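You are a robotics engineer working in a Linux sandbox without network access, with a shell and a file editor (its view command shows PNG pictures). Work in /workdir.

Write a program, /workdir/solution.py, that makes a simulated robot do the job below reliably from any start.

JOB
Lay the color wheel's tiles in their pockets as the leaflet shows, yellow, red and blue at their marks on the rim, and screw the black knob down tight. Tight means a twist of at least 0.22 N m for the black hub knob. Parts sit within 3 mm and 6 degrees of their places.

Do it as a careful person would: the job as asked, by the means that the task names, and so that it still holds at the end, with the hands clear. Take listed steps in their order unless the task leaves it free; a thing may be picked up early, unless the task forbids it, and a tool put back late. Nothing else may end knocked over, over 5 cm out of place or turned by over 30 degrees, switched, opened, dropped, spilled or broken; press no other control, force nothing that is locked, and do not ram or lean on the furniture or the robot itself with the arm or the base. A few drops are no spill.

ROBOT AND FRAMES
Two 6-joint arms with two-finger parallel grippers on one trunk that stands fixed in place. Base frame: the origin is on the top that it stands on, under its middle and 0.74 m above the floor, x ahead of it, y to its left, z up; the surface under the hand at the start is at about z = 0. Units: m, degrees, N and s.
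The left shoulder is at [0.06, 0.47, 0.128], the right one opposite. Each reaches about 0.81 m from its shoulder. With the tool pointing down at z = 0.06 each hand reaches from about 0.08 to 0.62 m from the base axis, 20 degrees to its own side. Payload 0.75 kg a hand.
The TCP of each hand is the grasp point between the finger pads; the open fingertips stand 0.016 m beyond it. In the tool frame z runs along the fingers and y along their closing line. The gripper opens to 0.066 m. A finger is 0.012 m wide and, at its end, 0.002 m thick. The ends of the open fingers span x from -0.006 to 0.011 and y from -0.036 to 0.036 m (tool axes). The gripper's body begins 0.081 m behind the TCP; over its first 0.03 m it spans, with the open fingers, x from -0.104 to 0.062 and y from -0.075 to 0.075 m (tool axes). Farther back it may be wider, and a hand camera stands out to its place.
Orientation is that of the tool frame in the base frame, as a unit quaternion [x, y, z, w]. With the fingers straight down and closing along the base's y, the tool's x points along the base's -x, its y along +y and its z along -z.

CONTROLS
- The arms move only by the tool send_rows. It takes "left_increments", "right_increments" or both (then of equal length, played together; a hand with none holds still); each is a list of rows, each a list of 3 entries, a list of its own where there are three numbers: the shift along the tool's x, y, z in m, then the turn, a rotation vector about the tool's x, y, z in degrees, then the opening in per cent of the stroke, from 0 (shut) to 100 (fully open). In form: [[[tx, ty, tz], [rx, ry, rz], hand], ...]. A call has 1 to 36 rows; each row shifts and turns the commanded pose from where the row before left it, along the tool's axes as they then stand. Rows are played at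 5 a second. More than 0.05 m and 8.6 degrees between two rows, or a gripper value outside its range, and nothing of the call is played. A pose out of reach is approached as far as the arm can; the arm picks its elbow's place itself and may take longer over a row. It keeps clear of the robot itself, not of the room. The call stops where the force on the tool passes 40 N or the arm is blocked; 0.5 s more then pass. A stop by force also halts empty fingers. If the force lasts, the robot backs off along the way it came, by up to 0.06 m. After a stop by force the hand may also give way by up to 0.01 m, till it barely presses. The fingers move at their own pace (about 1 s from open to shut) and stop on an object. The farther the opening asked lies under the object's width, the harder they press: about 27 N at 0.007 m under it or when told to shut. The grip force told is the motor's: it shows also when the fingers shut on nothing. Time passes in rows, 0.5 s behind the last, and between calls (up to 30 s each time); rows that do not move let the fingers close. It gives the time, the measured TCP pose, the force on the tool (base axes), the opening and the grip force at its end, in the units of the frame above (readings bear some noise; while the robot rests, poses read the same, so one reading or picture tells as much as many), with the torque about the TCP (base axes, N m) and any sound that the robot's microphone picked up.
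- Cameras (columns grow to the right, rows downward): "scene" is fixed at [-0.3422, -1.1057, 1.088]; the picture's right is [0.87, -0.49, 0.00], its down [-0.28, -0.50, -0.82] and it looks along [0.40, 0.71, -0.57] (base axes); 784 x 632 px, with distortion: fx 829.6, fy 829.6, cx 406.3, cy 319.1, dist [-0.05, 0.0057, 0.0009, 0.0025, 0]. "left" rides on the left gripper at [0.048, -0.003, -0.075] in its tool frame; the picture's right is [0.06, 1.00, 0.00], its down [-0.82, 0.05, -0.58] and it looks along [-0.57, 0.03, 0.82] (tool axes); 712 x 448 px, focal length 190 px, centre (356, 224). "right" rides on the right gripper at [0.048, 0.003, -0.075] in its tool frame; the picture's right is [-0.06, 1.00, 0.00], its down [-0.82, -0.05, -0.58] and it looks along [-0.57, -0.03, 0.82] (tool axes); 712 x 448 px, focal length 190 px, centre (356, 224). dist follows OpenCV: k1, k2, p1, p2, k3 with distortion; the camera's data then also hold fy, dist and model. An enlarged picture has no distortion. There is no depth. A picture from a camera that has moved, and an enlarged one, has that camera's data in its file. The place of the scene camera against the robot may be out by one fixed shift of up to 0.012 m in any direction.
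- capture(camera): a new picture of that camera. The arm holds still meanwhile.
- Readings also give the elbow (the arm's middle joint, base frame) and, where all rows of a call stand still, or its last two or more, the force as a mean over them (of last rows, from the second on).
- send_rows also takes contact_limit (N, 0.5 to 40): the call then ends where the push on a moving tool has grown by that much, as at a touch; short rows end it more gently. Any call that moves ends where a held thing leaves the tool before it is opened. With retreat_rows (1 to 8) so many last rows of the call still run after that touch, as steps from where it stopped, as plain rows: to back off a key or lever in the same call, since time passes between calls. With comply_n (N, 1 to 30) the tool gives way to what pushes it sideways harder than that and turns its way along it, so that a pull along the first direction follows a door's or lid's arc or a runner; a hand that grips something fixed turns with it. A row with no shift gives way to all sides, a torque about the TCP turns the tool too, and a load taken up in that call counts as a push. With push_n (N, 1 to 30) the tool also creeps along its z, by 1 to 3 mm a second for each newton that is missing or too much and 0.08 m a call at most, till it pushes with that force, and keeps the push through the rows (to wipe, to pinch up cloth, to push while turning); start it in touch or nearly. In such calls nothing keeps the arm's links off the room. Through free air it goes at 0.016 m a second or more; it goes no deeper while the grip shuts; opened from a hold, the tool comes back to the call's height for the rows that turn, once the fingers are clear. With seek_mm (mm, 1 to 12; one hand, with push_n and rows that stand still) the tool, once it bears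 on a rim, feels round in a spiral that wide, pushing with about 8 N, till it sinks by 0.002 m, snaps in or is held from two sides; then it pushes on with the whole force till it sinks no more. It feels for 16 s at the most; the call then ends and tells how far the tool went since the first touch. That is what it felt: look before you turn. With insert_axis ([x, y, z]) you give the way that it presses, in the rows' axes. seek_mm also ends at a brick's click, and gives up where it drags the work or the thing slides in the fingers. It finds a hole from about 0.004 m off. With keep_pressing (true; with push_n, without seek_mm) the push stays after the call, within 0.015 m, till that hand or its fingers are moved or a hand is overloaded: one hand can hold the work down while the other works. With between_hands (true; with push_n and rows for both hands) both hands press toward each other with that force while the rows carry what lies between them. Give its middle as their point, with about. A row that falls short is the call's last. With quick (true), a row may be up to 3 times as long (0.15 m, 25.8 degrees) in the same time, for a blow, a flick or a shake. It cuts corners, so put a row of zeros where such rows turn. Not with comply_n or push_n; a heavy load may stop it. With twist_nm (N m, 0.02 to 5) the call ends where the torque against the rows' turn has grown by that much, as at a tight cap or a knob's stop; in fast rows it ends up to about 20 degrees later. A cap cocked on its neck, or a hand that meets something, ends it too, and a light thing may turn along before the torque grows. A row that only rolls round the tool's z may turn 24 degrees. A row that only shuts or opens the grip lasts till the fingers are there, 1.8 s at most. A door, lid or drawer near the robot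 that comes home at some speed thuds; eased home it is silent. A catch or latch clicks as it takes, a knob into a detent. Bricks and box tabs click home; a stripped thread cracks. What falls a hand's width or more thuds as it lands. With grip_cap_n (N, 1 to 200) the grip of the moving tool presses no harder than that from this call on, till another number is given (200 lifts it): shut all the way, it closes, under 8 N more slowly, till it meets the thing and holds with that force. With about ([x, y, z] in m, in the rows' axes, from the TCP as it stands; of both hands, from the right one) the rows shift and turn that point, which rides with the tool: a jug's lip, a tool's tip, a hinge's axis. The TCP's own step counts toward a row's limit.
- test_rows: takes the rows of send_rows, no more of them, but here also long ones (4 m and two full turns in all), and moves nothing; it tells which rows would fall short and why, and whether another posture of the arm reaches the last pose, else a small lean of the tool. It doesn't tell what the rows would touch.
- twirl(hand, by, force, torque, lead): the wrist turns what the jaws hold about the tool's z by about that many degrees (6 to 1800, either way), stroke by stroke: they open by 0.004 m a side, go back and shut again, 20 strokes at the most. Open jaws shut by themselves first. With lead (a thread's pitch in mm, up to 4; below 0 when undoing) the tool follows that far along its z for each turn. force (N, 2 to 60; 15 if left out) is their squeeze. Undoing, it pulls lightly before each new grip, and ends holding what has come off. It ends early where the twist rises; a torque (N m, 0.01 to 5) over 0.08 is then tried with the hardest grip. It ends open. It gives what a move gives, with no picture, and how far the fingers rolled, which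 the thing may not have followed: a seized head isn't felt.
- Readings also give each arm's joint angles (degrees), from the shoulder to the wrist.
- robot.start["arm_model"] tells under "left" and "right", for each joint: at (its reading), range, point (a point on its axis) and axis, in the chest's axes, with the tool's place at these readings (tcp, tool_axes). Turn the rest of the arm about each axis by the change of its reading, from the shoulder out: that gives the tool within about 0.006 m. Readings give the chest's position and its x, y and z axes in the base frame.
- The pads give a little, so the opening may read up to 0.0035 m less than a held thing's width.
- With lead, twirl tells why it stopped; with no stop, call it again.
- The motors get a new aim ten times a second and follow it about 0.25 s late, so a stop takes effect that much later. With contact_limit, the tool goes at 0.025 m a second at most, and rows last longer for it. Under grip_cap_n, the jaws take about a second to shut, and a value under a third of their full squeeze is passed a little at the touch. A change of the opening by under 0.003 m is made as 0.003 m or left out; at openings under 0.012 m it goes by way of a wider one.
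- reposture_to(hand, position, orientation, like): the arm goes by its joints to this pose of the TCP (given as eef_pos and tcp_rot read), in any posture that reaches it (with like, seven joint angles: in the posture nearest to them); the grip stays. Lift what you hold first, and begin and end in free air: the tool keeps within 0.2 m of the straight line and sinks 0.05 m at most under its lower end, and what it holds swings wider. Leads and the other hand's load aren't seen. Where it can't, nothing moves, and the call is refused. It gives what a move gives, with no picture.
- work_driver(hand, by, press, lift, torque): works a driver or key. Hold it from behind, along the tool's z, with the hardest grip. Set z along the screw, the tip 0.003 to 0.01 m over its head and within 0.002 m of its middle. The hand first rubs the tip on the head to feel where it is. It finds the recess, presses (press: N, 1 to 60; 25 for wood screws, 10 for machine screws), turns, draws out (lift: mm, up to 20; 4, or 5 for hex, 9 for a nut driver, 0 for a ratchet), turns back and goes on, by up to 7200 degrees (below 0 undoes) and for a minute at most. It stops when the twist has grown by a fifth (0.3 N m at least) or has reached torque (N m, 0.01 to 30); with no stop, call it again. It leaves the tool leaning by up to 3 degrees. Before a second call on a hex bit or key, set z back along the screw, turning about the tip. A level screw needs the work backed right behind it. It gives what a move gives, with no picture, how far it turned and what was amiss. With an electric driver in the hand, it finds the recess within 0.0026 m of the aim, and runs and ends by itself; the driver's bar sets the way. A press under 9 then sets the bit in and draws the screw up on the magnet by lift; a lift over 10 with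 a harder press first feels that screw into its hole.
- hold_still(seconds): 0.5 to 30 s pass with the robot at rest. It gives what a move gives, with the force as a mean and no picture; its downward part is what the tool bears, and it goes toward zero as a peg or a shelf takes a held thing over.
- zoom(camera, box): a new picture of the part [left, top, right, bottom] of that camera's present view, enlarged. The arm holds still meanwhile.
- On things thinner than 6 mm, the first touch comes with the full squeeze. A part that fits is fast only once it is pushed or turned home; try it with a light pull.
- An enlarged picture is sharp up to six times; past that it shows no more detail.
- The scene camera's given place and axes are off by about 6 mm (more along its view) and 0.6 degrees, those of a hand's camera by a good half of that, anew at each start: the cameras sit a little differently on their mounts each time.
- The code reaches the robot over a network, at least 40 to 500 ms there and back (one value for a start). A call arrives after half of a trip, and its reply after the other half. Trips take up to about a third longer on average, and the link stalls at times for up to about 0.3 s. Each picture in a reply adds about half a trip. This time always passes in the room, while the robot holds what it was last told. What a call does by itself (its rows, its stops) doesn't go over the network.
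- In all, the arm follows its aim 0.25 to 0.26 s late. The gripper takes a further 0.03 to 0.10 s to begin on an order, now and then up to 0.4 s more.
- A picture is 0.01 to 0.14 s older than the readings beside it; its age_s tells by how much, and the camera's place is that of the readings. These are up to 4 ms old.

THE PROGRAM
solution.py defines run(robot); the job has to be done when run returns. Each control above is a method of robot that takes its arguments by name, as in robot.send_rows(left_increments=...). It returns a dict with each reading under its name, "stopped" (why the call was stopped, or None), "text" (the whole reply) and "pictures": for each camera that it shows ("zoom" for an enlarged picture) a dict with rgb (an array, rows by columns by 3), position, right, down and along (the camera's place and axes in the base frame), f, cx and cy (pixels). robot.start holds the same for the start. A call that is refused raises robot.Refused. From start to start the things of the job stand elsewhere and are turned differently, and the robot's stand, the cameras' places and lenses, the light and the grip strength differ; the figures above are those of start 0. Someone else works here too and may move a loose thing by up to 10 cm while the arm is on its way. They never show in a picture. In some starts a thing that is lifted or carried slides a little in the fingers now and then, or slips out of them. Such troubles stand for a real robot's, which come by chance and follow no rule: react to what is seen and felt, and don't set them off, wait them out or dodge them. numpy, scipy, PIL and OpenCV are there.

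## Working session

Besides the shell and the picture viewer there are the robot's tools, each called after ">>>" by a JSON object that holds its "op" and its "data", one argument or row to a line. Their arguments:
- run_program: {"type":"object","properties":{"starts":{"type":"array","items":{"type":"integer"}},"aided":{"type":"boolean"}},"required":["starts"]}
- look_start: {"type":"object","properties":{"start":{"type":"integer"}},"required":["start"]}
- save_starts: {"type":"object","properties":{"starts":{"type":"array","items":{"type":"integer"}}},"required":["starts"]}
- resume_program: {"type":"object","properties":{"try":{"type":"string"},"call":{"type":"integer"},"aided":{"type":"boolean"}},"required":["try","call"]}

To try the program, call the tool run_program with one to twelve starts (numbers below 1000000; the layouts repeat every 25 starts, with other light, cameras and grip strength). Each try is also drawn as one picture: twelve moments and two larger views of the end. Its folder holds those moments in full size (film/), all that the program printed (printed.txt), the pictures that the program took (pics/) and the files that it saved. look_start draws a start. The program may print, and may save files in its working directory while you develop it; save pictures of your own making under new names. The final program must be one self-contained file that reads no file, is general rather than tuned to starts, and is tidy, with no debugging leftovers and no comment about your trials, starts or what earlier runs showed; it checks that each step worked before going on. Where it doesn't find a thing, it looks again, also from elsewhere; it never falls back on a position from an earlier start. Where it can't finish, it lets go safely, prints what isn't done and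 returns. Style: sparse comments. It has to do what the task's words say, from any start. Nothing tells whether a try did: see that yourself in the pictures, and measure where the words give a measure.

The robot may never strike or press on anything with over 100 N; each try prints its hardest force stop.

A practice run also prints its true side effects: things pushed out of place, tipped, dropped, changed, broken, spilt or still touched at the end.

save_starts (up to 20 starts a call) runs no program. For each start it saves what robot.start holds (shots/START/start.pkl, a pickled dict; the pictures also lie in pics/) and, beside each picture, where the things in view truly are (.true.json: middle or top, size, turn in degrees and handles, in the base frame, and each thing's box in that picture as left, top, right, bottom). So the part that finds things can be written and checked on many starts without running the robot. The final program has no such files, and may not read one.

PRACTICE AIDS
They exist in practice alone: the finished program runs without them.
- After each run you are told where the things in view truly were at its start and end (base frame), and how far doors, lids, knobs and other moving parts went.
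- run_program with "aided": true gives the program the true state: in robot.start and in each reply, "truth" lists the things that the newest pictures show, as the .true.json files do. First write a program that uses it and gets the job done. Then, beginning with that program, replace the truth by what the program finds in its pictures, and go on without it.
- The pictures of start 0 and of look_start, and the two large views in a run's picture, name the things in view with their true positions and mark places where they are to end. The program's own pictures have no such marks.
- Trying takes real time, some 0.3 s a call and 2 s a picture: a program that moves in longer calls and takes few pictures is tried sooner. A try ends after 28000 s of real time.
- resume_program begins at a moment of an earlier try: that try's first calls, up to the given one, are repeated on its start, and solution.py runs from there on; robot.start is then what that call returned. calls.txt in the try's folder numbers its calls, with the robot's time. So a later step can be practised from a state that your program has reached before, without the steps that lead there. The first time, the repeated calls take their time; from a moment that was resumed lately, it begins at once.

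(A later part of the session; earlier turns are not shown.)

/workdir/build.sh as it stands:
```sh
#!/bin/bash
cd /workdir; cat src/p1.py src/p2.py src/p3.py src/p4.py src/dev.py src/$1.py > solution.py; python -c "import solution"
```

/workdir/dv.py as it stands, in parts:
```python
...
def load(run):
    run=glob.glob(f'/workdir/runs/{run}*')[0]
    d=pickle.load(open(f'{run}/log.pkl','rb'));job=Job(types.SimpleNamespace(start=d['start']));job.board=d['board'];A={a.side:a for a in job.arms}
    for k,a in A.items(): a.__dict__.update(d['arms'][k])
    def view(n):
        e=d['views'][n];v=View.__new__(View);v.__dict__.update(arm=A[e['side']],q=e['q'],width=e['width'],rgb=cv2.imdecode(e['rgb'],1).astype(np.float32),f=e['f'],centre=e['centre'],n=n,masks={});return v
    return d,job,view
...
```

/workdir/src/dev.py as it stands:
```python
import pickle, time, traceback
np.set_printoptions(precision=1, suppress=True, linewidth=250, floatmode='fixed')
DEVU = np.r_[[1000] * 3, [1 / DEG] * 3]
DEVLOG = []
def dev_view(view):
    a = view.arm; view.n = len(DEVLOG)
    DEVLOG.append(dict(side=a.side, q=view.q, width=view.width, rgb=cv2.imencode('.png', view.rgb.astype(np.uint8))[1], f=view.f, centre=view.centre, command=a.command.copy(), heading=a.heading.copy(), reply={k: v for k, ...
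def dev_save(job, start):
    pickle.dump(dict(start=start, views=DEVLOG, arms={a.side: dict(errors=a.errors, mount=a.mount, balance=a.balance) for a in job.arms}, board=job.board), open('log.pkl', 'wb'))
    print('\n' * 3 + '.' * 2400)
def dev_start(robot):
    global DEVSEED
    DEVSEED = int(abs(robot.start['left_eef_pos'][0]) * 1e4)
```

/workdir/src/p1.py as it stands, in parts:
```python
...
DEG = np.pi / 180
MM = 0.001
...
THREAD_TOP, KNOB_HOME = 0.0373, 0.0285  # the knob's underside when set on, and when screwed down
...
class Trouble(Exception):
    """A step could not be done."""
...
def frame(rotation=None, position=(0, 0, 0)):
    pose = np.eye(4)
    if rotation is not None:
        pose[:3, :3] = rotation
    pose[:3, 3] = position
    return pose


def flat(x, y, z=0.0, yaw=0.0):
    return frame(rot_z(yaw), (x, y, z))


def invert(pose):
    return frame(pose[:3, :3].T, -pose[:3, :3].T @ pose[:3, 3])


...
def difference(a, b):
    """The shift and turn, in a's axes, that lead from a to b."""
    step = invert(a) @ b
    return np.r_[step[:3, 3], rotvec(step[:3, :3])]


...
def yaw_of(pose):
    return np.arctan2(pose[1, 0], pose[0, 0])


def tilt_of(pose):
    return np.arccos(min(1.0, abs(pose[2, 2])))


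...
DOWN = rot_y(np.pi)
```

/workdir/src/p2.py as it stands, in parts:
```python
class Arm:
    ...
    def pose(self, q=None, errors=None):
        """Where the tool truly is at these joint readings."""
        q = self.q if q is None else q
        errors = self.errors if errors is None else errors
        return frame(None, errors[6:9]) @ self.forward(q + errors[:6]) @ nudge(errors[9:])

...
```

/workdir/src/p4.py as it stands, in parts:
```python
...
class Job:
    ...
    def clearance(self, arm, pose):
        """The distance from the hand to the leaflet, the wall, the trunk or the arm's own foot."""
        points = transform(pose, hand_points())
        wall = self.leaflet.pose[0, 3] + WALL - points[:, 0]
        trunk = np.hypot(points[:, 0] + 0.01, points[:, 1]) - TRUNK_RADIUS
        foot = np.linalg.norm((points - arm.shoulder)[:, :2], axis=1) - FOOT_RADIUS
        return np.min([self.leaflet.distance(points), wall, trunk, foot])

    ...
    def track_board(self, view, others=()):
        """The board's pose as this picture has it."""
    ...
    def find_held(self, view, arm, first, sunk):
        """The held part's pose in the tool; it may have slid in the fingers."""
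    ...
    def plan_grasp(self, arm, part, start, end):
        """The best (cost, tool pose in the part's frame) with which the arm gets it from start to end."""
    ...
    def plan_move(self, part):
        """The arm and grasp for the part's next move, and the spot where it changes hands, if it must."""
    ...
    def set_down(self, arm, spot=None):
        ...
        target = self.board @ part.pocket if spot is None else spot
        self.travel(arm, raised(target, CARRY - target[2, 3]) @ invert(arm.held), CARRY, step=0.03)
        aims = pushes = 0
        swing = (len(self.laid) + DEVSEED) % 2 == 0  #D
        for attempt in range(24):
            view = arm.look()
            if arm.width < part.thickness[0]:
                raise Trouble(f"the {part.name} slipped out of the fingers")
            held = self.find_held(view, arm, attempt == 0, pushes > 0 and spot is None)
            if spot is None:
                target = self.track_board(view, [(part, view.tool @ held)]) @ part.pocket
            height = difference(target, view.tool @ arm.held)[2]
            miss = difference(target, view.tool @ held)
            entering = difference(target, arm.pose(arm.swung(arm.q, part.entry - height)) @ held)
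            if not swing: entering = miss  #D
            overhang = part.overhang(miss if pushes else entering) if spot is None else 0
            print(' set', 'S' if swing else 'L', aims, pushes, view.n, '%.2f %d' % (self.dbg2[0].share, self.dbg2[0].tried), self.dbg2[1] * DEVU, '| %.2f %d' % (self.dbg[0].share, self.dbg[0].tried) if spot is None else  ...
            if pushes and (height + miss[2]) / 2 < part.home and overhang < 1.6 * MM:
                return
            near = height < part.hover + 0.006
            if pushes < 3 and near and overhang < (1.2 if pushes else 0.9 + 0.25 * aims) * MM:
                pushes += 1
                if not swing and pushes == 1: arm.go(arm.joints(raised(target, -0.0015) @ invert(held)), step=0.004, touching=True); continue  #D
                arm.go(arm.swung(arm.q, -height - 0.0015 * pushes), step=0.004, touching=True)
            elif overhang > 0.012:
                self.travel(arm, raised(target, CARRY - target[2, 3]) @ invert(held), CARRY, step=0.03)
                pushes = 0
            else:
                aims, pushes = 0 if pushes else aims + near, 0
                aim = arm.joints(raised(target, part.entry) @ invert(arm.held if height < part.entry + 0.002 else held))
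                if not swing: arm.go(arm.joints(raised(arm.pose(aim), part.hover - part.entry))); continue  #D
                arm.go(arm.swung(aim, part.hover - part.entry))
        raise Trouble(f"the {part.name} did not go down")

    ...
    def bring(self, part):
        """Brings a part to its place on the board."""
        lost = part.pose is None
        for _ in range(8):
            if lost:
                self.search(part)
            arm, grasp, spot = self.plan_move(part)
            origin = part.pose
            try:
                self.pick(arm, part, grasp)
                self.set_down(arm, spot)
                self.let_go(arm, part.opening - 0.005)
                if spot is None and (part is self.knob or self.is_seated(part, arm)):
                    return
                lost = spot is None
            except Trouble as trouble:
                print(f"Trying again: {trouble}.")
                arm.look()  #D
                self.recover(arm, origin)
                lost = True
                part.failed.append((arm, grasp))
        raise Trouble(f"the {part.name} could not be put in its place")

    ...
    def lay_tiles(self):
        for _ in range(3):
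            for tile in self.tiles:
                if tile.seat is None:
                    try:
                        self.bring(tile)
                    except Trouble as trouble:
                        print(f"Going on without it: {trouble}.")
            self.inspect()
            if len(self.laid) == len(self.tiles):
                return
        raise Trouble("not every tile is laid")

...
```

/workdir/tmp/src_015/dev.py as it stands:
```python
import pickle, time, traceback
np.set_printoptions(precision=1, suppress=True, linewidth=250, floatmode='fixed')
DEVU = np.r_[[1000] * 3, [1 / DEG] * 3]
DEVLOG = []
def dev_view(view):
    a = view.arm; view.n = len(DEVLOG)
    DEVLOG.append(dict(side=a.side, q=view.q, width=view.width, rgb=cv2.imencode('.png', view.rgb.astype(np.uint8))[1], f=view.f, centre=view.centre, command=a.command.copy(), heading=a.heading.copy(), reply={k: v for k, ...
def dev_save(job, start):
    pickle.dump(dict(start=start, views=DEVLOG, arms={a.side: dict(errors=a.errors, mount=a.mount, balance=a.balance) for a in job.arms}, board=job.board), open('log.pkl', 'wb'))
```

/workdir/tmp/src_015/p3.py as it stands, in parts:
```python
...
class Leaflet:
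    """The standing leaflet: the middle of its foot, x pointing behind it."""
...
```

```bash
cd /workdir; python - <<'E'
s=open('src/p4.py').read()
s=s.replace('''            held = self.find_held(view, arm, attempt == 0, pushes > 0 and spot is None)
            if spot is None:
                target = self.track_board(view, [(part, view.tool @ held)]) @ part.pocket
            height = difference(target, view.tool @ arm.held)[2]
            miss = difference(target, view.tool @ held)
''','''            seen = self.find_held(view, arm, attempt == 0, pushes > 0 and spot is None)
            if not pushes:
                held = seen
            if spot is None:
                target = self.track_board(view, [(part, view.tool @ seen)]) @ part.pocket
            height = difference(target, view.tool @ held)[2]
            miss = difference(target, view.tool @ seen)
''')
s=s.replace("if pushes and (height + miss[2]) / 2 < part.home and overhang < 1.6 * MM:","if pushes and (height + miss[2]) / 2 < part.home * (1 if spot is None else pushes) and overhang < 1.6 * MM:")
s=s.replace("invert(arm.held if height < part.entry + 0.002 else held)","invert(held)")
s=s.replace('''        for _ in range(3):
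            self.bring(self.knob)
''','''        engaged = False
        for _ in range(3):
            if not engaged:
                self.bring(self.knob)
''').replace('''                print(f"Trying again: {trouble}.")
        raise Trouble("the knob could not''','''                print(f"Trying again: {trouble}.")
                engaged = self.knob.pose[2, 3] < THREAD_TOP - 0.002
        raise Trouble("the knob could not''')
open('src/p4.py','w').write(s)
E
./build.sh x0; cat > t5.py <<'E'
from dv import *
import json,io,contextlib
res=collections.Counter()
for s in range(25):
    st=pickle.load(open(f'shots/{s}/start.pkl','rb'));seen={}
    for f in glob.glob(f'shots/{s}/pics/*.true.json'):
        d=json.load(open(f))
        for t in (d if isinstance(d,list) else d['things']): seen[t['name']]=t
    job=Job(types.SimpleNamespace(start=st));b=seen['round wheel board']
    job.board=flat(*b['centre'][:2],0,(b['yaw']+90)*DEG);job.leaflet=Leaflet(flat(b['centre'][0]+.165,b['centre'][1]),.21,24*DEG)
    for t in job.tiles:
        if t.name in seen: t.pose=flat(*seen[t.name]['centre'][:2],0,(seen[t.name]['yaw']+90)*DEG)
    out=[];t0=time.time()
    for t in job.tiles:
        if t.pose is None: continue
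        try:
            with contextlib.redirect_stdout(io.StringIO()): arm,g,spot=job.plan_move(t)
            end=job.board@t.pocket if spot is None else spot
            c=job.plan_grasp(arm,t,t.pose,end)[0]
            r=[job.clearance(arm,p@g)/MM for p in (t.pose,end)]
            if c>1.5 or min(r)<20: out.append('%s %s%s c%.1f turn%.0f tilt%.0f room %.0f %.0f'%(t.name[:-5],arm.side[0],'' if spot is None else '*',c,yaw_of(g@frame(DOWN))/DEG,tilt_of(g)/DEG,*r))
            res[spot is not None]+=1
        except Trouble as e: out.append('FAIL '+t.name+str(t.pose[:2,3]/MM))
        t.pose=job.board@t.pocket
    print(s,'%.0fs'%(time.time()-t0),'; '.join(out))
print(res)
E
python t5.py
```

```text
0 1s bright blue l c1.7 turn150 tilt0 room 27 157; bright orange l c2.1 turn-45 tilt12 room 44 89; light red l c2.9 turn-120 tilt12 room 23 155; light green l c2.4 turn0 tilt24 room 37 83; light purple l c2.1 turn-75 tilt12 room 22 146
1 1s dark red l c1.7 turn-45 tilt12 room 24 108; bright green l c2.2 turn-45 tilt12 room 73 99; bright orange l c3.8 turn-45 tilt24 room 28 80; light red l c2.2 turn-30 tilt12 room 25 157; light yellow l c2.7 turn30 tilt24 room 28 31; light green l c2.5 turn0 tilt24 room 22 83
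2 2s bright blue l c2.6 turn-15 tilt24 room 31 143; bright purple l c1.6 turn-30 tilt12 room 181 192; bright orange r* c1.5 turn30 tilt12 room 55 141
3 1s bright blue l c2.0 turn-165 tilt0 room 22 149; bright purple l c2.5 turn90 tilt12 room 123 194; bright orange r* c2.0 turn45 tilt12 room 20 107; light blue l c1.9 turn-45 tilt12 room 172 149; light yellow l c1.7 turn-150 tilt0 room 26 110
4 1s dark red l c5.3 turn-135 tilt24 room 16 168; bright blue l c1.7 turn150 tilt0 room 24 153; bright orange l c1.9 turn-30 tilt12 room 24 100; light yellow l c2.3 turn-60 tilt12 room 20 79
5 1s bright blue l c2.6 turn-15 tilt24 room 25 143; bright purple l c2.1 turn-30 tilt12 room 148 185; bright orange r* c1.8 turn45 tilt12 room 22 76; light blue l c1.7 turn45 tilt12 room 135 141
6 1s bright purple l c1.9 turn-30 tilt12 room 183 184
7 2s bright blue l c2.6 turn-15 tilt24 room 30 143; bright purple l c2.5 turn-75 tilt12 room 173 183; bright orange r* c1.6 turn-30 tilt12 room 23 82; light yellow l c1.8 turn-45 tilt12 room 22 65
8 1s bright blue l c2.6 turn-15 tilt24 room 31 143; bright green l c2.4 turn15 tilt12 room 125 104; bright orange r* c2.4 turn0 tilt24 room 32 71
9 1s dark red l c4.5 turn-180 tilt24 room 23 146; bright blue l c2.4 turn0 tilt24 room 26 135; bright orange l c2.4 turn0 tilt24 room 32 113; light yellow l c1.8 turn-150 tilt0 room 22 106; light purple l c0.5 turn0 tilt0 room 20 169
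10 2s bright blue l c1.7 turn-150 tilt0 room 26 138; bright orange r* c1.7 turn45 tilt12 room 30 133; light green l c2.6 turn-15 tilt24 room 25 63
11 2s bright blue l c2.6 turn-15 tilt24 room 27 143; bright orange r* c2.1 turn45 tilt12 room 20 76; light yellow l c1.9 turn-60 tilt12 room 27 79
12 1s FAIL bright blue tile[579.0 352.0]; bright purple l c1.5 turn-30 tilt12 room 175 185; bright orange r* c2.0 turn60 tilt12 room 22 73; light green l c3.1 turn-135 tilt12 room 20 102
13 1s dark red l c1.9 turn-105 tilt0 room 19 178; bright blue l c3.1 turn0 tilt24 room 21 134; bright orange r* c2.4 turn0 tilt24 room 30 39; light blue l c2.4 turn0 tilt24 room 163 158; light yellow l c1.8 turn-150 tilt0 room 22 107
14 1s dark red l c2.5 turn120 tilt12 room 25 128; dark yellow l c2.9 turn-45 tilt24 room 114 57; bright blue l c1.6 turn135 tilt0 room 22 128; bright orange l c0.7 turn15 tilt0 room 19 86; light yellow l c0.6 turn15 tilt0 room 20 70; light purple l c1.7 turn-15 tilt12 room 20 82
15 1s bright orange r* c2.1 turn-45 tilt12 room 55 107; light red l c2.4 turn-60 tilt12 room 95 144
16 1s bright orange l c2.0 turn-45 tilt12 room 23 89; light yellow l c2.4 turn105 tilt12 room 25 103; light green l c3.1 turn165 tilt12 room 23 128
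17 1s bright blue l c1.7 turn45 tilt12 room 24 156; bright purple l c2.3 turn-30 tilt12 room 153 185; bright orange r* c2.4 turn0 tilt24 room 28 103; light green l c1.6 turn30 tilt12 room 23 114
18 1s bright blue l c1.7 turn-150 tilt0 room 23 138; bright orange l c2.6 turn-15 tilt24 room 36 109; light red l c2.4 turn0 tilt24 room 52 119; light yellow l c2.8 turn30 tilt24 room 23 31; light orange l c1.9 turn-60 tilt12 room 26 122
19 1s bright purple l c1.6 turn-30 tilt12 room 148 185
20 1s bright orange l c2.7 turn-30 tilt24 room 66 94; light purple l c2.4 turn0 tilt24 room 25 151
21 1s bright blue l c1.7 turn-150 tilt0 room 23 138; bright purple l c2.0 turn-30 tilt12 room 175 185; bright orange r* c1.9 turn60 tilt12 room 23 153; light blue l c2.4 turn75 tilt12 room 88 177; light green l c3.0 turn-90 tilt12 room 18 68
22 1s dark red l c2.4 turn0 tilt24 room 29 194; bright orange l c2.2 turn-15 tilt12 room 26 103; light red l c2.3 turn-60 tilt12 room 93 144; light purple l c1.9 turn-60 tilt12 room 27 154
23 1s bright blue l c2.6 turn-15 tilt24 room 25 144; bright purple l c2.0 turn-30 tilt12 room 178 186; bright orange r* c2.4 turn0 tilt24 room 25 95; light blue l c2.0 turn60 tilt12 room 139 182
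24 1s dark red l c9.4 turn-150 tilt24 room 6 173; bright purple l c2.1 turn-30 tilt12 room 149 185; bright orange r* c1.7 turn45 tilt12 room 26 51; light yellow l c0.7 turn15 tilt0 room 19 70
Counter({False: 300, True: 74})
```

>>> {"op": "run_program", "data": {
  "starts": [112,124,100,104]
}}

```text
start 112: the program ran to its end; ended at 1111 s after 719 calls; force stops 0; side effects: none; picture: runs/017_start112/film.png
truly, at the start (base frame, m): round wheel board middle [0.382, 0.144, 0.023], turned -90.0 degrees; light yellow tile middle [0.279, 0.489, 0.012], turned -140.0 degrees; light orange tile middle [0.133, 0.035, 0.012], turned -71.0 degrees; light red tile middle [0.146, -0.197, 0.012], turned -91.0 degrees; light purple tile middle [0.174, 0.198, 0.012], turned -114.0 degrees; light blue tile middle [0.262, -0.065, 0.012], turned -101.0 degrees; bright yellow tile middle [0.407, 0.339, 0.012], turned -86.0 degrees; bright orange tile middle [0.504, -0.075, 0.012], turned -96.0 degrees; bright red tile middle [0.345, 0.348, 0.012], turned -99.0 degrees; bright purple tile middle [0.324, -0.056, 0.012], turned -85.0 degrees; bright blue tile middle [0.579, 0.352, 0.012], turned -93.0 degrees; bright green tile middle [0.422, -0.047, 0.012], turned 34.0 degrees; dark yellow tile middle [0.426, -0.165, 0.012], turned -94.0 degrees; dark orange tile middle [0.358, 0.476, 0.012], turned 90.0 degrees; dark red tile middle [0.517, 0.44, 0.012], turned 0.0 degrees; dark purple tile middle [0.561, -0.245, 0.012], turned -8.0 degrees
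truly, at the end (base frame, m): round wheel board middle [0.379, 0.146, 0.023], turned -91.0 degrees; light yellow tile middle [0.411, 0.144, 0.032], turned -91.0 degrees; light orange tile middle [0.394, 0.117, 0.032], turned -152.0 degrees; light red tile middle [0.361, 0.118, 0.032], turned 149.0 degrees; light purple tile middle [0.346, 0.146, 0.032], turned 89.0 degrees; light blue tile middle [0.364, 0.174, 0.032], turned 27.0 degrees; light green tile middle [0.396, 0.174, 0.032], turned -32.0 degrees; bright yellow tile middle [0.445, 0.144, 0.032], turned -91.0 degrees; bright orange tile middle [0.41, 0.088, 0.032], turned -152.0 degrees; bright red tile middle [0.345, 0.09, 0.032], turned 149.0 degrees; bright purple tile middle [0.313, 0.148, 0.032], turned 89.0 degrees; bright blue tile middle [0.348, 0.203, 0.032], turned 28.0 degrees; bright green tile middle [0.413, 0.202, 0.032], turned -31.0 degrees; dark yellow tile middle [0.477, 0.143, 0.032], turned -92.0 degrees; dark orange tile middle [0.426, 0.059, 0.032], turned -152.0 degrees; dark red tile middle [0.328, 0.062, 0.032], turned 149.0 degrees
0.0283
 tighten 0.50 -69.0 -67.4 0.0283
 knob 281 0.85 54 [-0.0  0.1 28.9 -0.7  0.4  0.0]
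Done.



.......................................................................................................................................................................................................................................................................................................................................................................................................................................................................................................................................................................................................................................................................................................................................................................................................................................................................................................................................................................................................................................................................................................................................................................................................................................................................................................................................................................................................................................................................................................................................................................................................................................................................................................................................................................................................................................................................................................................................................................................................................................................................................................................................................................................................................................................................................................................................................................................................................................................................................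.........

start 124: the program ran to its end; ended at 2126 s after 1533 calls; force stops 4, the hardest at 47 N; side effects: none; picture: runs/017_start124/film.png
truly, at the start (base frame, m): round wheel board middle [0.38, 0.145, 0.023], turned -90.0 degrees; light yellow tile middle [0.219, 0.5, 0.012], turned -100.0 degrees; light orange tile middle [0.238, -0.062, 0.012], turned 142.0 degrees; light red tile middle [0.191, -0.199, 0.012], turned -75.0 degrees; light purple tile middle [0.196, 0.336, 0.012], turned -96.0 degrees; light blue tile middle [0.158, -0.091, 0.012], turned -81.0 degrees; light green tile middle [0.266, 0.369, 0.012], turned -73.0 degrees; bright yellow tile middle [0.413, 0.347, 0.012], turned -89.0 degrees; bright orange tile middle [0.496, -0.062, 0.012], turned -90.0 degrees; bright red tile middle [0.358, 0.35, 0.012], turned -88.0 degrees; bright purple tile middle [0.362, -0.057, 0.012], turned -101.0 degrees; bright blue tile middle [0.496, 0.352, 0.012], turned -90.0 degrees; bright green tile middle [0.438, -0.051, 0.012], turned 98.0 degrees; dark yellow tile middle [0.456, -0.155, 0.012], turned -170.0 degrees; dark orange tile middle [0.334, 0.476, 0.012], turned -85.0 degrees; dark red tile middle [0.62, 0.379, 0.012], turned 155.0 degrees
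truly, at the end (base frame, m): round wheel board middle [0.323, 0.296, 0.023], turned -76.0 degrees; light yellow tile middle [0.353, 0.303, 0.032], turned -76.0 degrees; light orange tile middle [0.346, 0.273, 0.032], turned -136.0 degrees; light red tile middle [0.313, 0.265, 0.032], turned 164.0 degrees; light purple tile middle [0.291, 0.288, 0.032], turned 104.0 degrees; light blue tile middle [0.3, 0.319, 0.032], turned 45.0 degrees; light green tile middle [0.332, 0.327, 0.032], turned -17.0 degrees; bright yellow tile middle [0.387, 0.312, 0.032], turned -76.0 degrees; bright orange tile middle [0.38, -0.029, 0.012], turned -81.0 degrees; bright red tile middle [0.304, 0.233, 0.032], turned 163.0 degrees; bright purple tile middle [0.259, 0.281, 0.032], turned 103.0 degrees; bright blue tile middle [0.278, 0.344, 0.032], turned 44.0 degrees; bright green tile middle [0.342, 0.359, 0.032], turned -17.0 degrees; dark yellow tile middle [0.419, 0.32, 0.032], turned -76.0 degrees; dark orange tile middle [0.392, 0.225, 0.032], turned -136.0 degrees; dark red tile middle [0.296, 0.201, 0.032], turned 164.0 degrees
 dark green tile is not laid; the bright orange tile is not laid; the knob is not screwed down.



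................................................................................................................................................................................................................................................................................................................................................................................................................................................................................................................................................................................................................................................................................................................................................................................................................................................................................................................................................................................................................................................................................................................................................................................................................................................................................................................................................................................................................................................................................................................................................................................................................................................................................................................................................................................................................................................................................................................................................................................................................................................................................................................................................................................................................................................................................................................................................................................................................................................................................................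

start 100: the program ran to its end; ended at 902 s after 557 calls; force stops 0; side effects: none; picture: runs/017_start100/film.png
truly, at the start (base frame, m): round wheel board middle [0.33, 0.195, 0.023], turned -90.0 degrees; light yellow tile middle [0.216, 0.555, 0.012], turned 2.0 degrees; light orange tile middle [0.143, 0.076, 0.012], turned 15.0 degrees; light red tile middle [0.085, -0.038, 0.012], turned -1.0 degrees; light purple tile middle [0.177, 0.375, 0.012], turned -31.0 degrees; light blue tile middle [0.192, -0.057, 0.012], turned 12.0 degrees; light green tile middle [0.199, 0.473, 0.012], turned -80.0 degrees; bright yellow tile middle [0.355, 0.395, 0.012], turned -111.0 degrees; bright orange tile middle [0.426, -0.012, 0.012], turned -84.0 degrees; bright red tile middle [0.277, 0.392, 0.012], turned -97.0 degrees; bright purple tile middle [0.282, -0.003, 0.012], turned 84.0 degrees; bright blue tile middle [0.448, 0.394, 0.012], turned -89.0 degrees; bright green tile middle [0.358, -0.011, 0.012], turned -88.0 degrees; dark yellow tile middle [0.387, -0.136, 0.012], turned -93.0 degrees; dark orange tile middle [0.307, 0.527, 0.012], turned -94.0 degrees; dark red tile middle [0.496, 0.535, 0.012], turned -94.0 degrees
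truly, at the end (base frame, m): round wheel board middle [0.327, 0.199, 0.023], turned -91.0 degrees; light yellow tile middle [0.36, 0.198, 0.032], turned -91.0 degrees; light orange tile middle [0.343, 0.17, 0.032], turned -151.0 degrees; light red tile middle [0.311, 0.17, 0.032], turned 149.0 degrees; light purple tile middle [0.295, 0.199, 0.032], turned 89.0 degrees; light blue tile middle [0.312, 0.227, 0.032], turned 30.0 degrees; light green tile middle [0.344, 0.226, 0.032], turned -31.0 degrees; bright yellow tile middle [0.393, 0.197, 0.032], turned -90.0 degrees; bright orange tile middle [0.36, 0.141, 0.032], turned -151.0 degrees; bright red tile middle [0.294, 0.142, 0.032], turned 149.0 degrees; bright purple tile middle [0.261, 0.199, 0.032], turned 89.0 degrees; bright blue tile middle [0.295, 0.256, 0.032], turned 29.0 degrees; bright green tile middle [0.361, 0.255, 0.032], turned -31.0 degrees; dark yellow tile middle [0.425, 0.197, 0.032], turned -91.0 degrees; dark orange tile middle [0.376, 0.112, 0.032], turned -151.0 degrees; dark red tile middle [0.277, 0.114, 0.032], turned 149.0 degrees
0.0271
 tighten 0.48 -53.8 -52.1 0.0271
 knob 211 0.88 56 [ 0.1  0.1 28.2 -0.2  0.5 -0.0]
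Done.



.......................................................................................................................................................................................................................................................................................................................................................................................................................................................................................................................................................................................................................................................................................................................................................................................................................................................................................................................................................................................................................................................................................................................................................................................................................................................................................................................................................................................................................................................................................................................................................................................................................................................................................................................................................................................................................................................................................................................................................................................................................................................................................................................................................................................................................................................................................................................................................................................................................................................................................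.........

start 104: the program ran to its end; ended at 1025 s after 634 calls; force stops 0; side effects: none; picture: runs/017_start104/film.png
truly, at the start (base frame, m): round wheel board middle [0.373, 0.257, 0.023], turned -91.0 degrees; light yellow tile middle [0.16, 0.571, 0.012], turned 23.0 degrees; light orange tile middle [0.234, 0.07, 0.012], turned -87.0 degrees; light red tile middle [0.174, -0.116, 0.012], turned 53.0 degrees; light purple tile middle [0.228, 0.429, 0.012], turned -178.0 degrees; light blue tile middle [0.153, 0.099, 0.012], turned -164.0 degrees; light green tile middle [0.24, 0.517, 0.012], turned -116.0 degrees; bright yellow tile middle [0.406, 0.467, 0.012], turned -89.0 degrees; bright orange tile middle [0.492, 0.047, 0.012], turned -91.0 degrees; bright red tile middle [0.334, 0.47, 0.012], turned -83.0 degrees; bright purple tile middle [0.357, 0.057, 0.012], turned -103.0 degrees; bright blue tile middle [0.496, 0.452, 0.012], turned -88.0 degrees; bright green tile middle [0.42, 0.042, 0.012], turned -89.0 degrees; dark yellow tile middle [0.447, -0.078, 0.012], turned -87.0 degrees; dark orange tile middle [0.324, 0.586, 0.012], turned -92.0 degrees; dark red tile middle [0.647, 0.528, 0.012], turned 176.0 degrees
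truly, at the end (base frame, m): round wheel board middle [0.37, 0.258, 0.023], turned -91.0 degrees; light yellow tile middle [0.403, 0.256, 0.032], turned -92.0 degrees; light orange tile middle [0.386, 0.23, 0.032], turned -152.0 degrees; light red tile middle [0.354, 0.23, 0.032], turned 148.0 degrees; light purple tile middle [0.338, 0.259, 0.032], turned 88.0 degrees; light blue tile middle [0.355, 0.286, 0.032], turned 29.0 degrees; light green tile middle [0.387, 0.286, 0.032], turned -31.0 degrees; bright yellow tile middle [0.436, 0.256, 0.032], turned -92.0 degrees; bright orange tile middle [0.402, 0.2, 0.032], turned -152.0 degrees; bright red tile middle [0.336, 0.201, 0.032], turned 149.0 degrees; bright purple tile middle [0.304, 0.26, 0.032], turned 88.0 degrees; bright blue tile middle [0.339, 0.316, 0.032], turned 29.0 degrees; bright green tile middle [0.405, 0.314, 0.032], turned -32.0 degrees; dark yellow tile middle [0.469, 0.255, 0.032], turned -92.0 degrees; dark orange tile middle [0.417, 0.171, 0.032], turned -152.0 degrees; dark red tile middle [0.319, 0.174, 0.032], turned 148.0 degrees
0.0272
 tighten 0.51 -52.4 -50.3 0.0272
 knob 249 0.87 54 [ 0.2  0.1 27.7 -0.3  0.6  0.0]
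Done.



.......................................................................................................................................................................................................................................................................................................................................................................................................................................................................................................................................................................................................................................................................................................................................................................................................................................................................................................................................................................................................................................................................................................................................................................................................................................................................................................................................................................................................................................................................................................................................................................................................................................................................................................................................................................................................................................................................................................................................................................................................................................................................................................................................................................................................................................................................................................................................................................................................................................................................................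.........
```

```bash
cd /workdir; grep -n -v -E '^ (pick|set|width|seat|grip|knob|tighten|stroke)|^  wide|^cal|^knob\?|^\.\.\.|^$' runs/017_start124/printed.txt | cut -c1-260 | head -90
```

```text
7:CAL 0.95 [ 0.0  0.1 -0.0  2.0 -0.8  1.6] [ 0.0  0.0  0.1  0.9 -0.3  0.2] [385.2 150.0] 0.4109399368154117 [1.5 1.4 1.7 1.5 0.9 1.6 1.6]
8:leaflet [556.8 138.0] -4.0 0.182 0.242 27 [20.1 25.0]
17:CAL 0.80 [ 0.1  0.1 -0.2  0.6 -0.9 -3.3] [ 4.8  0.8  0.0 -0.6  0.8  0.0] [385.2 150.0] 0.4109399368154117 [0.3 0.7 0.8 0.3 0.8 0.9 0.7]
19:missing []
20:dark blue tile right 2.0 turn 0 tilt 0 [ 332.1 -186.1    0.0] [244.0  40.0] t 97.2
22:Trying again: the dark blue tile is not where it was.
23: search 23
24:dark blue tile right 2.3 turn -30 tilt 0 [ 290.6 -137.4    0.0] [244.0  40.0] t 108.5
31:dark blue tile left 0.0 turn 0 tilt 0 [245.3  40.7  -0.1] None t 54.4
41:dark red tile left 2.7 turn -135 tilt 12 [620.4 380.9   0.0] None t 151.8
54:dark yellow tile right 2.2 turn 0 tilt 0 [ 465.0 -154.7    0.0] [244.0  40.0] t 132.3
61:dark yellow tile left 0.2 turn 0 tilt 0 [245.5  39.3  -0.0] None t 180.9
69:dark green tile left 0.0 turn 0 tilt 0 [477.6 479.5   0.0] None t 221.8
78:dark purple tile right 5.1 turn -60 tilt 24 [ 634.1 -187.9    0.0] [244.0  40.0] t 205.3
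130:Trying again: the dark purple tile did not go down.
141: search 96
142:dark purple tile right 3.9 turn -15 tilt 12 [ 627.7 -230.2    0.0] [244.0  40.0] t 320.0
155:dark purple tile left 0.0 turn 0 tilt 0 [244.9  38.1  -0.4] None t 245.5
176:dark orange tile left 0.0 turn 0 tilt 0 [341.4 481.5   0.0] None t 385.5
180: board? 0.45 179 126
181:Trying again: the board was lost from view.
185: search 131
186:dark orange tile left 0.3 turn -30 tilt 0 [341.0 479.7   0.0] None t 417.8
191: board? 0.54 190 135
192:Trying again: the board was lost from view.
196: search 140
197:dark orange tile left 0.3 turn 30 tilt 0 [339.5 480.3   0.0] None t 448.0
202: board? 0.47 222 143
203:Trying again: the board was lost from view.
207: search 148
208:dark orange tile left 0.7 turn -60 tilt 0 [337.1 480.5   0.0] None t 477.5
214: board? 0.53 221 152
215:Trying again: the board was lost from view.
219: search 157
220:dark orange tile left 0.7 turn 60 tilt 0 [338.3 483.6   0.0] None t 509.5
225: board? 0.54 255 161
226:Trying again: the board was lost from view.
230: search 166
231:dark orange tile left 1.0 turn 0 tilt 0 [336.9 484.5   0.0] None t 542.4
235: board? 0.46 182 169
236:Trying again: the board was lost from view.
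240: search 174
241:dark orange tile left 1.0 turn -90 tilt 0 [335.1 484.9   0.0] None t 571.2
246: board? 0.53 237 178
247:Trying again: the board was lost from view.
251: search 183
253:dark orange tile left 1.0 turn 90 tilt 0 [336.5 485.2   0.0] None t 603.4
285:!! 645.4 stopped in row 3 (left hand) the force on the tool passed its limit at 41 N (the readings are from after the stop); the commanded pose is now the measured one [-2.9, 2.3, 2.0] 0.0146
286:Trying again: the left arm did not get there (stopped in row 3 (left hand): the force on the tool passed its limit at 41 N (the readings are from after the stop); the commanded pose is now the measured one).
287:!! 652.0 stopped in row 17 (left hand) the held thing left the tool; the commanded pose is now the measured one [-1.4, -1.3, 0.6] 0.0
288:Going on without it: the dark orange tile could not be put in its place.
289:bright blue tile left 0.1 turn 0 tilt 0 [503.0 358.7   0.0] None t 656.0
300: board? 0.06 252 214
315:bright red tile left 0.0 turn 0 tilt 0 [364.7 354.6   0.0] None t 707.8
317:Trying again: the bright red tile is not where it was.
318: search 230
319: search 231
320: fallen 0.78 144 [326.3 495.5  -1.3] 14.559315587196812
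321:bright red tile left 0.3 turn -30 tilt 0 [326.3 495.5  -1.3] None t 727.6
323:Trying again: the bright red tile is not where it was.
324: search 234
325:bright red tile left 0.3 turn 30 tilt 0 [327.0 490.5   0.0] None t 741.9
338:bright yellow tile left 0.0 turn 0 tilt 0 [419.2 352.6   0.0] None t 768.4
340:Trying again: the bright yellow tile is not where it was.
341: search 248
342: search 249
343: fallen 0.82 146 [430.0 462.8   0.0] 12.675125352874685
344:bright yellow tile left 0.3 turn -30 tilt 0 [430.0 462.8   0.0] None t 784.8
346:Trying again: the bright yellow tile is not where it was.
347: search 252
348:bright yellow tile left 0.3 turn 30 tilt 0 [428.5 459.3   0.0] None t 798.6
372:!! 829.8 stopped in row 5 (left hand) the held thing left the tool; the commanded pose is now the measured one [-3.6, 1.4, 1.4] 0.0
373:Trying again: the left arm did not get there (stopped in row 5 (left hand): the held thing left the tool; the commanded pose is now the measured one).
374: search 270
375: search 271
377: fallen 1.00 146 [400.3 338.9  29.5] 14.63887735315164
378:bright yellow tile left 0.7 turn -60 tilt 0 [400.3 338.9  29.5] None t 843.8
399: board? 0.53 373 284
400:Trying again: the board was lost from view.
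431: search 310
432:bright yellow tile left 0.7 turn 60 tilt 0 [309.3 -20.0   0.0] None t 921.3
467:Trying again: the bright yellow tile did not go down.
472: search 342
473:bright yellow tile left 1.0 turn 0 tilt 0 [308.2 -19.6   0.0] None t 992.6
483:bright green tile left 0.3 turn 0 tilt 0 [348.3 -15.4   0.0] None t 1021.0
511:!! 1060.8 stopped in row 4 (left hand) the force on the tool passed its limit at 40 N (the readings are from after the stop); the commanded pose is now the measured one [-3.2, 0.3, 2.6] 0.0066
512:Trying again: the left arm did not get there (stopped in row 4 (left hand): the force on the tool passed its limit at 40 N (the readings are from after the stop); the commanded pose is now the measured one).
519: search 370
520:bright green tile left 0.3 turn -30 tilt 0 [319.8 -20.1   0.0] None t 1086.8
525:Trying again: the bright green tile is not where it was.
```

View /workdir/runs/017_start124/film.png

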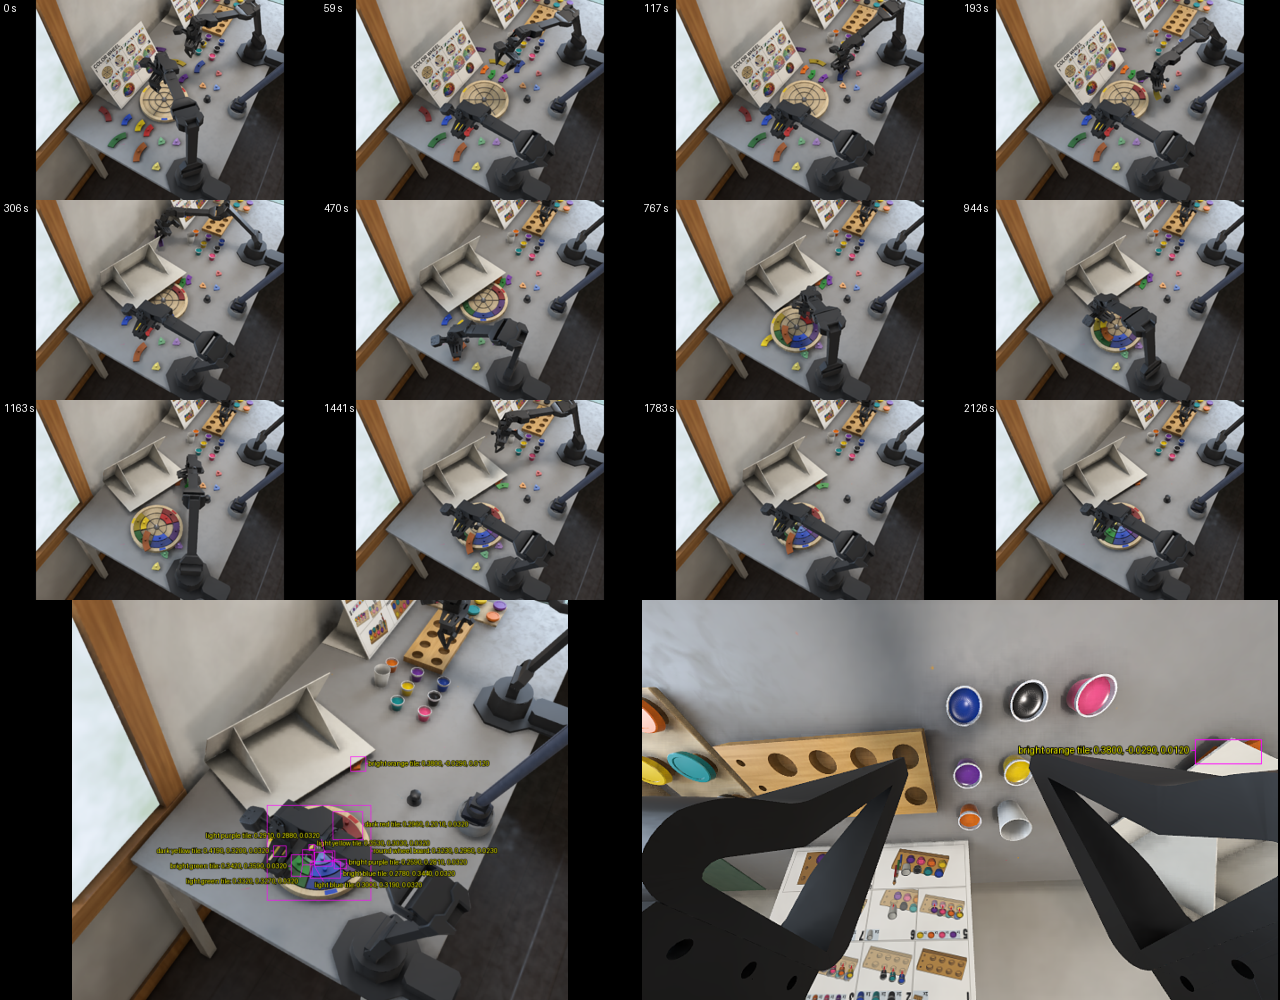

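```bash
cd /workdir; sed -n 69,100p runs/017_start124/printed.txt | cut -c1-220; python dv.py 017_start124 7 14 15 56 57 58 59 60 61
```

```text
dark green tile left 0.0 turn 0 tilt 0 [477.6 479.5   0.0] None t 221.8
 pick 57 1.00 92 [-0.3 -0.5 -0.5 -0.0  0.1  0.1] [-0.9  1.6  0.1  0.0 -0.3  0.2]
 pick 58 1.00 73 [ 0.4  0.3 -0.4 -0.0  0.1  0.0] [-1.8 -0.7 -1.9 -0.2 -0.2  0.6]
 width 0.0107 20.0 [ 0.3  0.8  0.4 -0.2  0.1 -0.6]
 set S 0 0 59 1.00 73 [-0.0 -0.0  0.4  0.1  1.0 -0.1] | 0.91 181 [-0.4 -0.1 -0.1 -0.0] | [-2.3  8.1  3.3  4.8  1.0 -0.2] 8.2 h 38.9
 set S 0 0 60 0.97 73 [-0.2  0.2  0.1 -0.4  0.5 -0.1] | 0.86 181 [ 0.2  0.1 -0.2 -0.0] | [ 0.8  0.3  3.0 -0.3  0.4 -0.3] 1.1 h 10.5
 set S 1 0 61 0.99 73 [-0.2  0.2  0.2 -0.3  0.7 -0.1] | 0.84 180 [-0.1 -0.3 -0.4  0.0] | [ 0.5  0.3  3.0  0.0 -0.0  0.1] 0.6 h 9.5
 set S 1 1 62 0.99 74 [-0.2  0.0 -0.0 -0.4 -0.5  0.2] | 0.81 157 [ 0.1  0.5 -0.3 -0.1] | [-0.0 -0.3  1.0  0.2 -1.4  0.2] 0.4 h 1.2
 seat dark green tile 63 0.98 92 [ 0.2 -0.4  0.4  0.0 -0.1 -0.1] 0.3
dark purple tile right 5.1 turn -60 tilt 24 [ 634.1 -187.9    0.0] [244.0  40.0] t 205.3
 pick 64 0.99 92 [-0.1 -0.2  0.1  0.0 -0.0  0.0] [-1.1 -1.8  4.0  0.2 -0.3  0.1]
 pick 65 1.00 57 [-0.1 -0.1  0.1  0.0 -0.0 -0.1] [ 1.1 -1.0  0.1  0.2 -0.2 -0.0]
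 width 0.0107 20.0 [-2.1  0.8  0.4 -0.0  0.1  0.1]
  wide 0.08 0.10 [-0.1  0.2 -0.0  0.1 -0.0 -5.3]
 set L 0 0 66 0.08 49 [ 0.4 -0.1  0.1 -0.0  0.0  1.2]   | [-1.4  1.4 58.2  0.0  0.1  0.3] 0.0 h 58.2
  wide 0.06 0.08 [-0.5  0.1 -0.1  0.1 -0.1 -3.4]
 set L 0 0 67 0.06 49 [-0.1  0.0 -0.0  0.0 -0.0 -1.1]   | [-10.4   7.1  24.0   0.9   0.6   1.5] 0.0 h 24.0
  wide 0.06 0.06 [-0.2  0.1 -0.0  0.0 -0.0 -2.1]
 set L 0 0 68 0.06 49 [-0.2  0.1 -0.0  0.0 -0.0 -2.0]   | [-10.7   8.0  23.0   0.8   0.5   1.4] 0.0 h 23.0
  wide 0.07 0.04 [ 1.2  0.9  0.1  0.1  0.1 -4.6]
 set L 0 0 69 0.07 46 [ 0.3  0.1  0.0  0.0  0.0 -2.9]   | [-8.9  9.6 21.8  0.5  0.2  1.4] 0.0 h 21.8
  wide 0.06 0.08 [-0.8 -0.3 -0.0 -0.1 -0.1  6.5]
 set L 0 0 70 0.06 49 [ 0.2 -0.1  0.0 -0.0  0.0  3.7]   | [-7.1  7.9 18.7  0.5 -0.4  1.4] 0.0 h 18.7
  wide 0.04 0.06 [-0.3 -0.0 -0.0 -0.1 -0.0  0.7]
 set L 0 0 71 0.04 49 [-0.2 -0.0 -0.0 -0.0 -0.0  0.1]   | [-5.8  5.8 13.5  0.4 -0.0  0.8] 0.0 h 13.5
  wide 0.06 0.02 [-1.7 -0.1 -0.1 -0.1 -0.1  3.1]
 set L 0 1 72 0.06 49 [-0.2 -0.0 -0.0 -0.0 -0.0  1.4]   | [-5.8  6.8 12.7  0.8 -0.4  1.5] 0.0 h 12.7
  wide 0.02 0.02 [ 0.3  0.0  0.0  0.0  0.0 -1.0]
 set L 0 2 73 0.02 49 [-0.1  0.0 -0.0 -0.0 -0.0 -0.1]   | [-5.9  7.6 12.6  1.2 -0.5  1.1] 0.0 h 12.6
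  wide 0.04 0.02 [-0.4 -0.1 -0.0 -0.1 -0.0  2.0]
 set L 0 3 74 0.04 48 [ 0.1 -0.0  0.0 -0.0  0.0  1.2]   | [-6.4  8.3 12.5  1.3 -0.6  1.0] 0.0 h 12.5
  wide 0.06 0.04 [ 0.3 -0.0  0.0  0.0  0.0  0.3]
```

View /workdir/tmp/a.png

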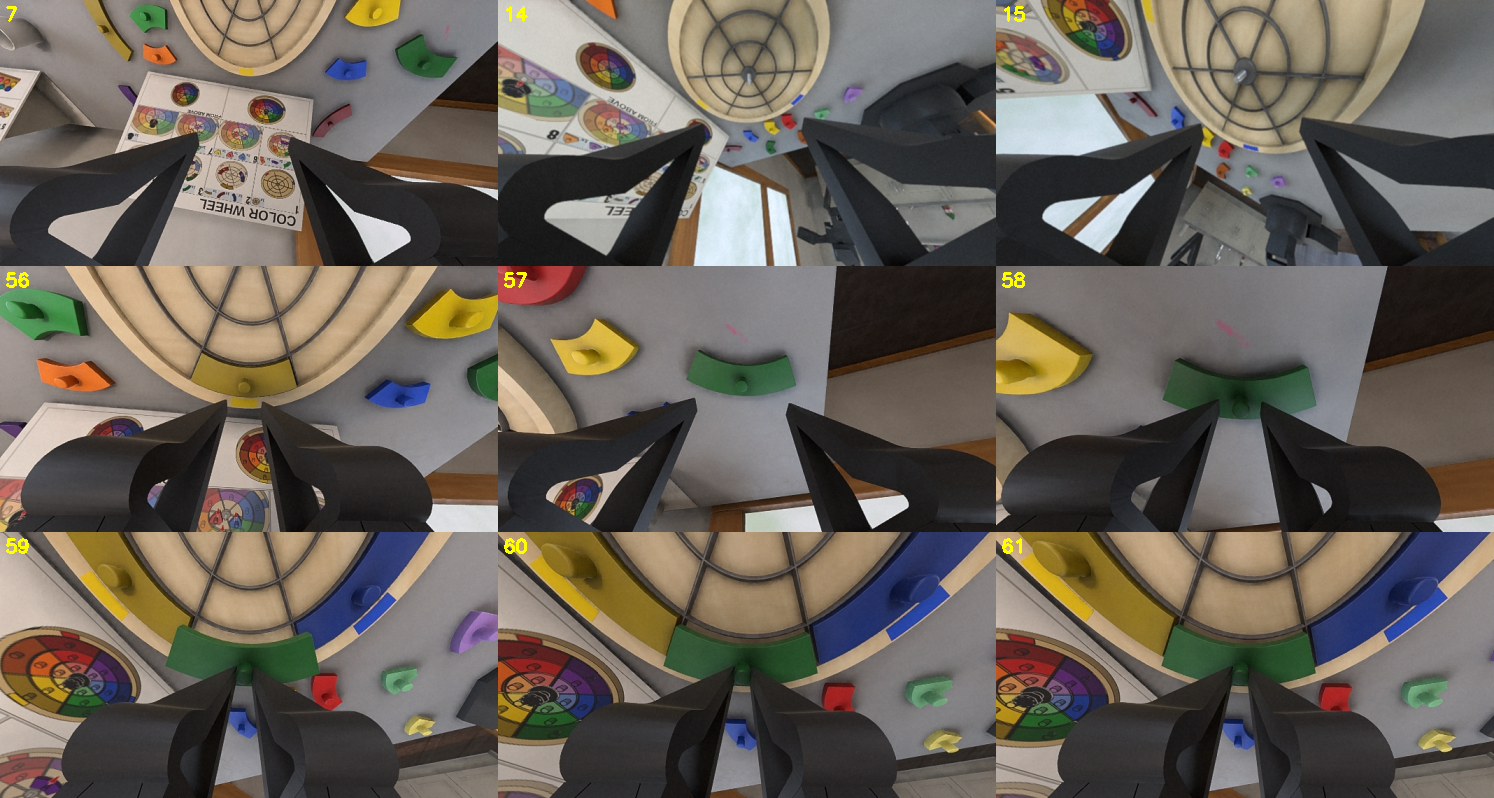

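```bash
cd /workdir; python dv.py 017_start124 63 64 65 66 67 96
```

```text
(no output)
```

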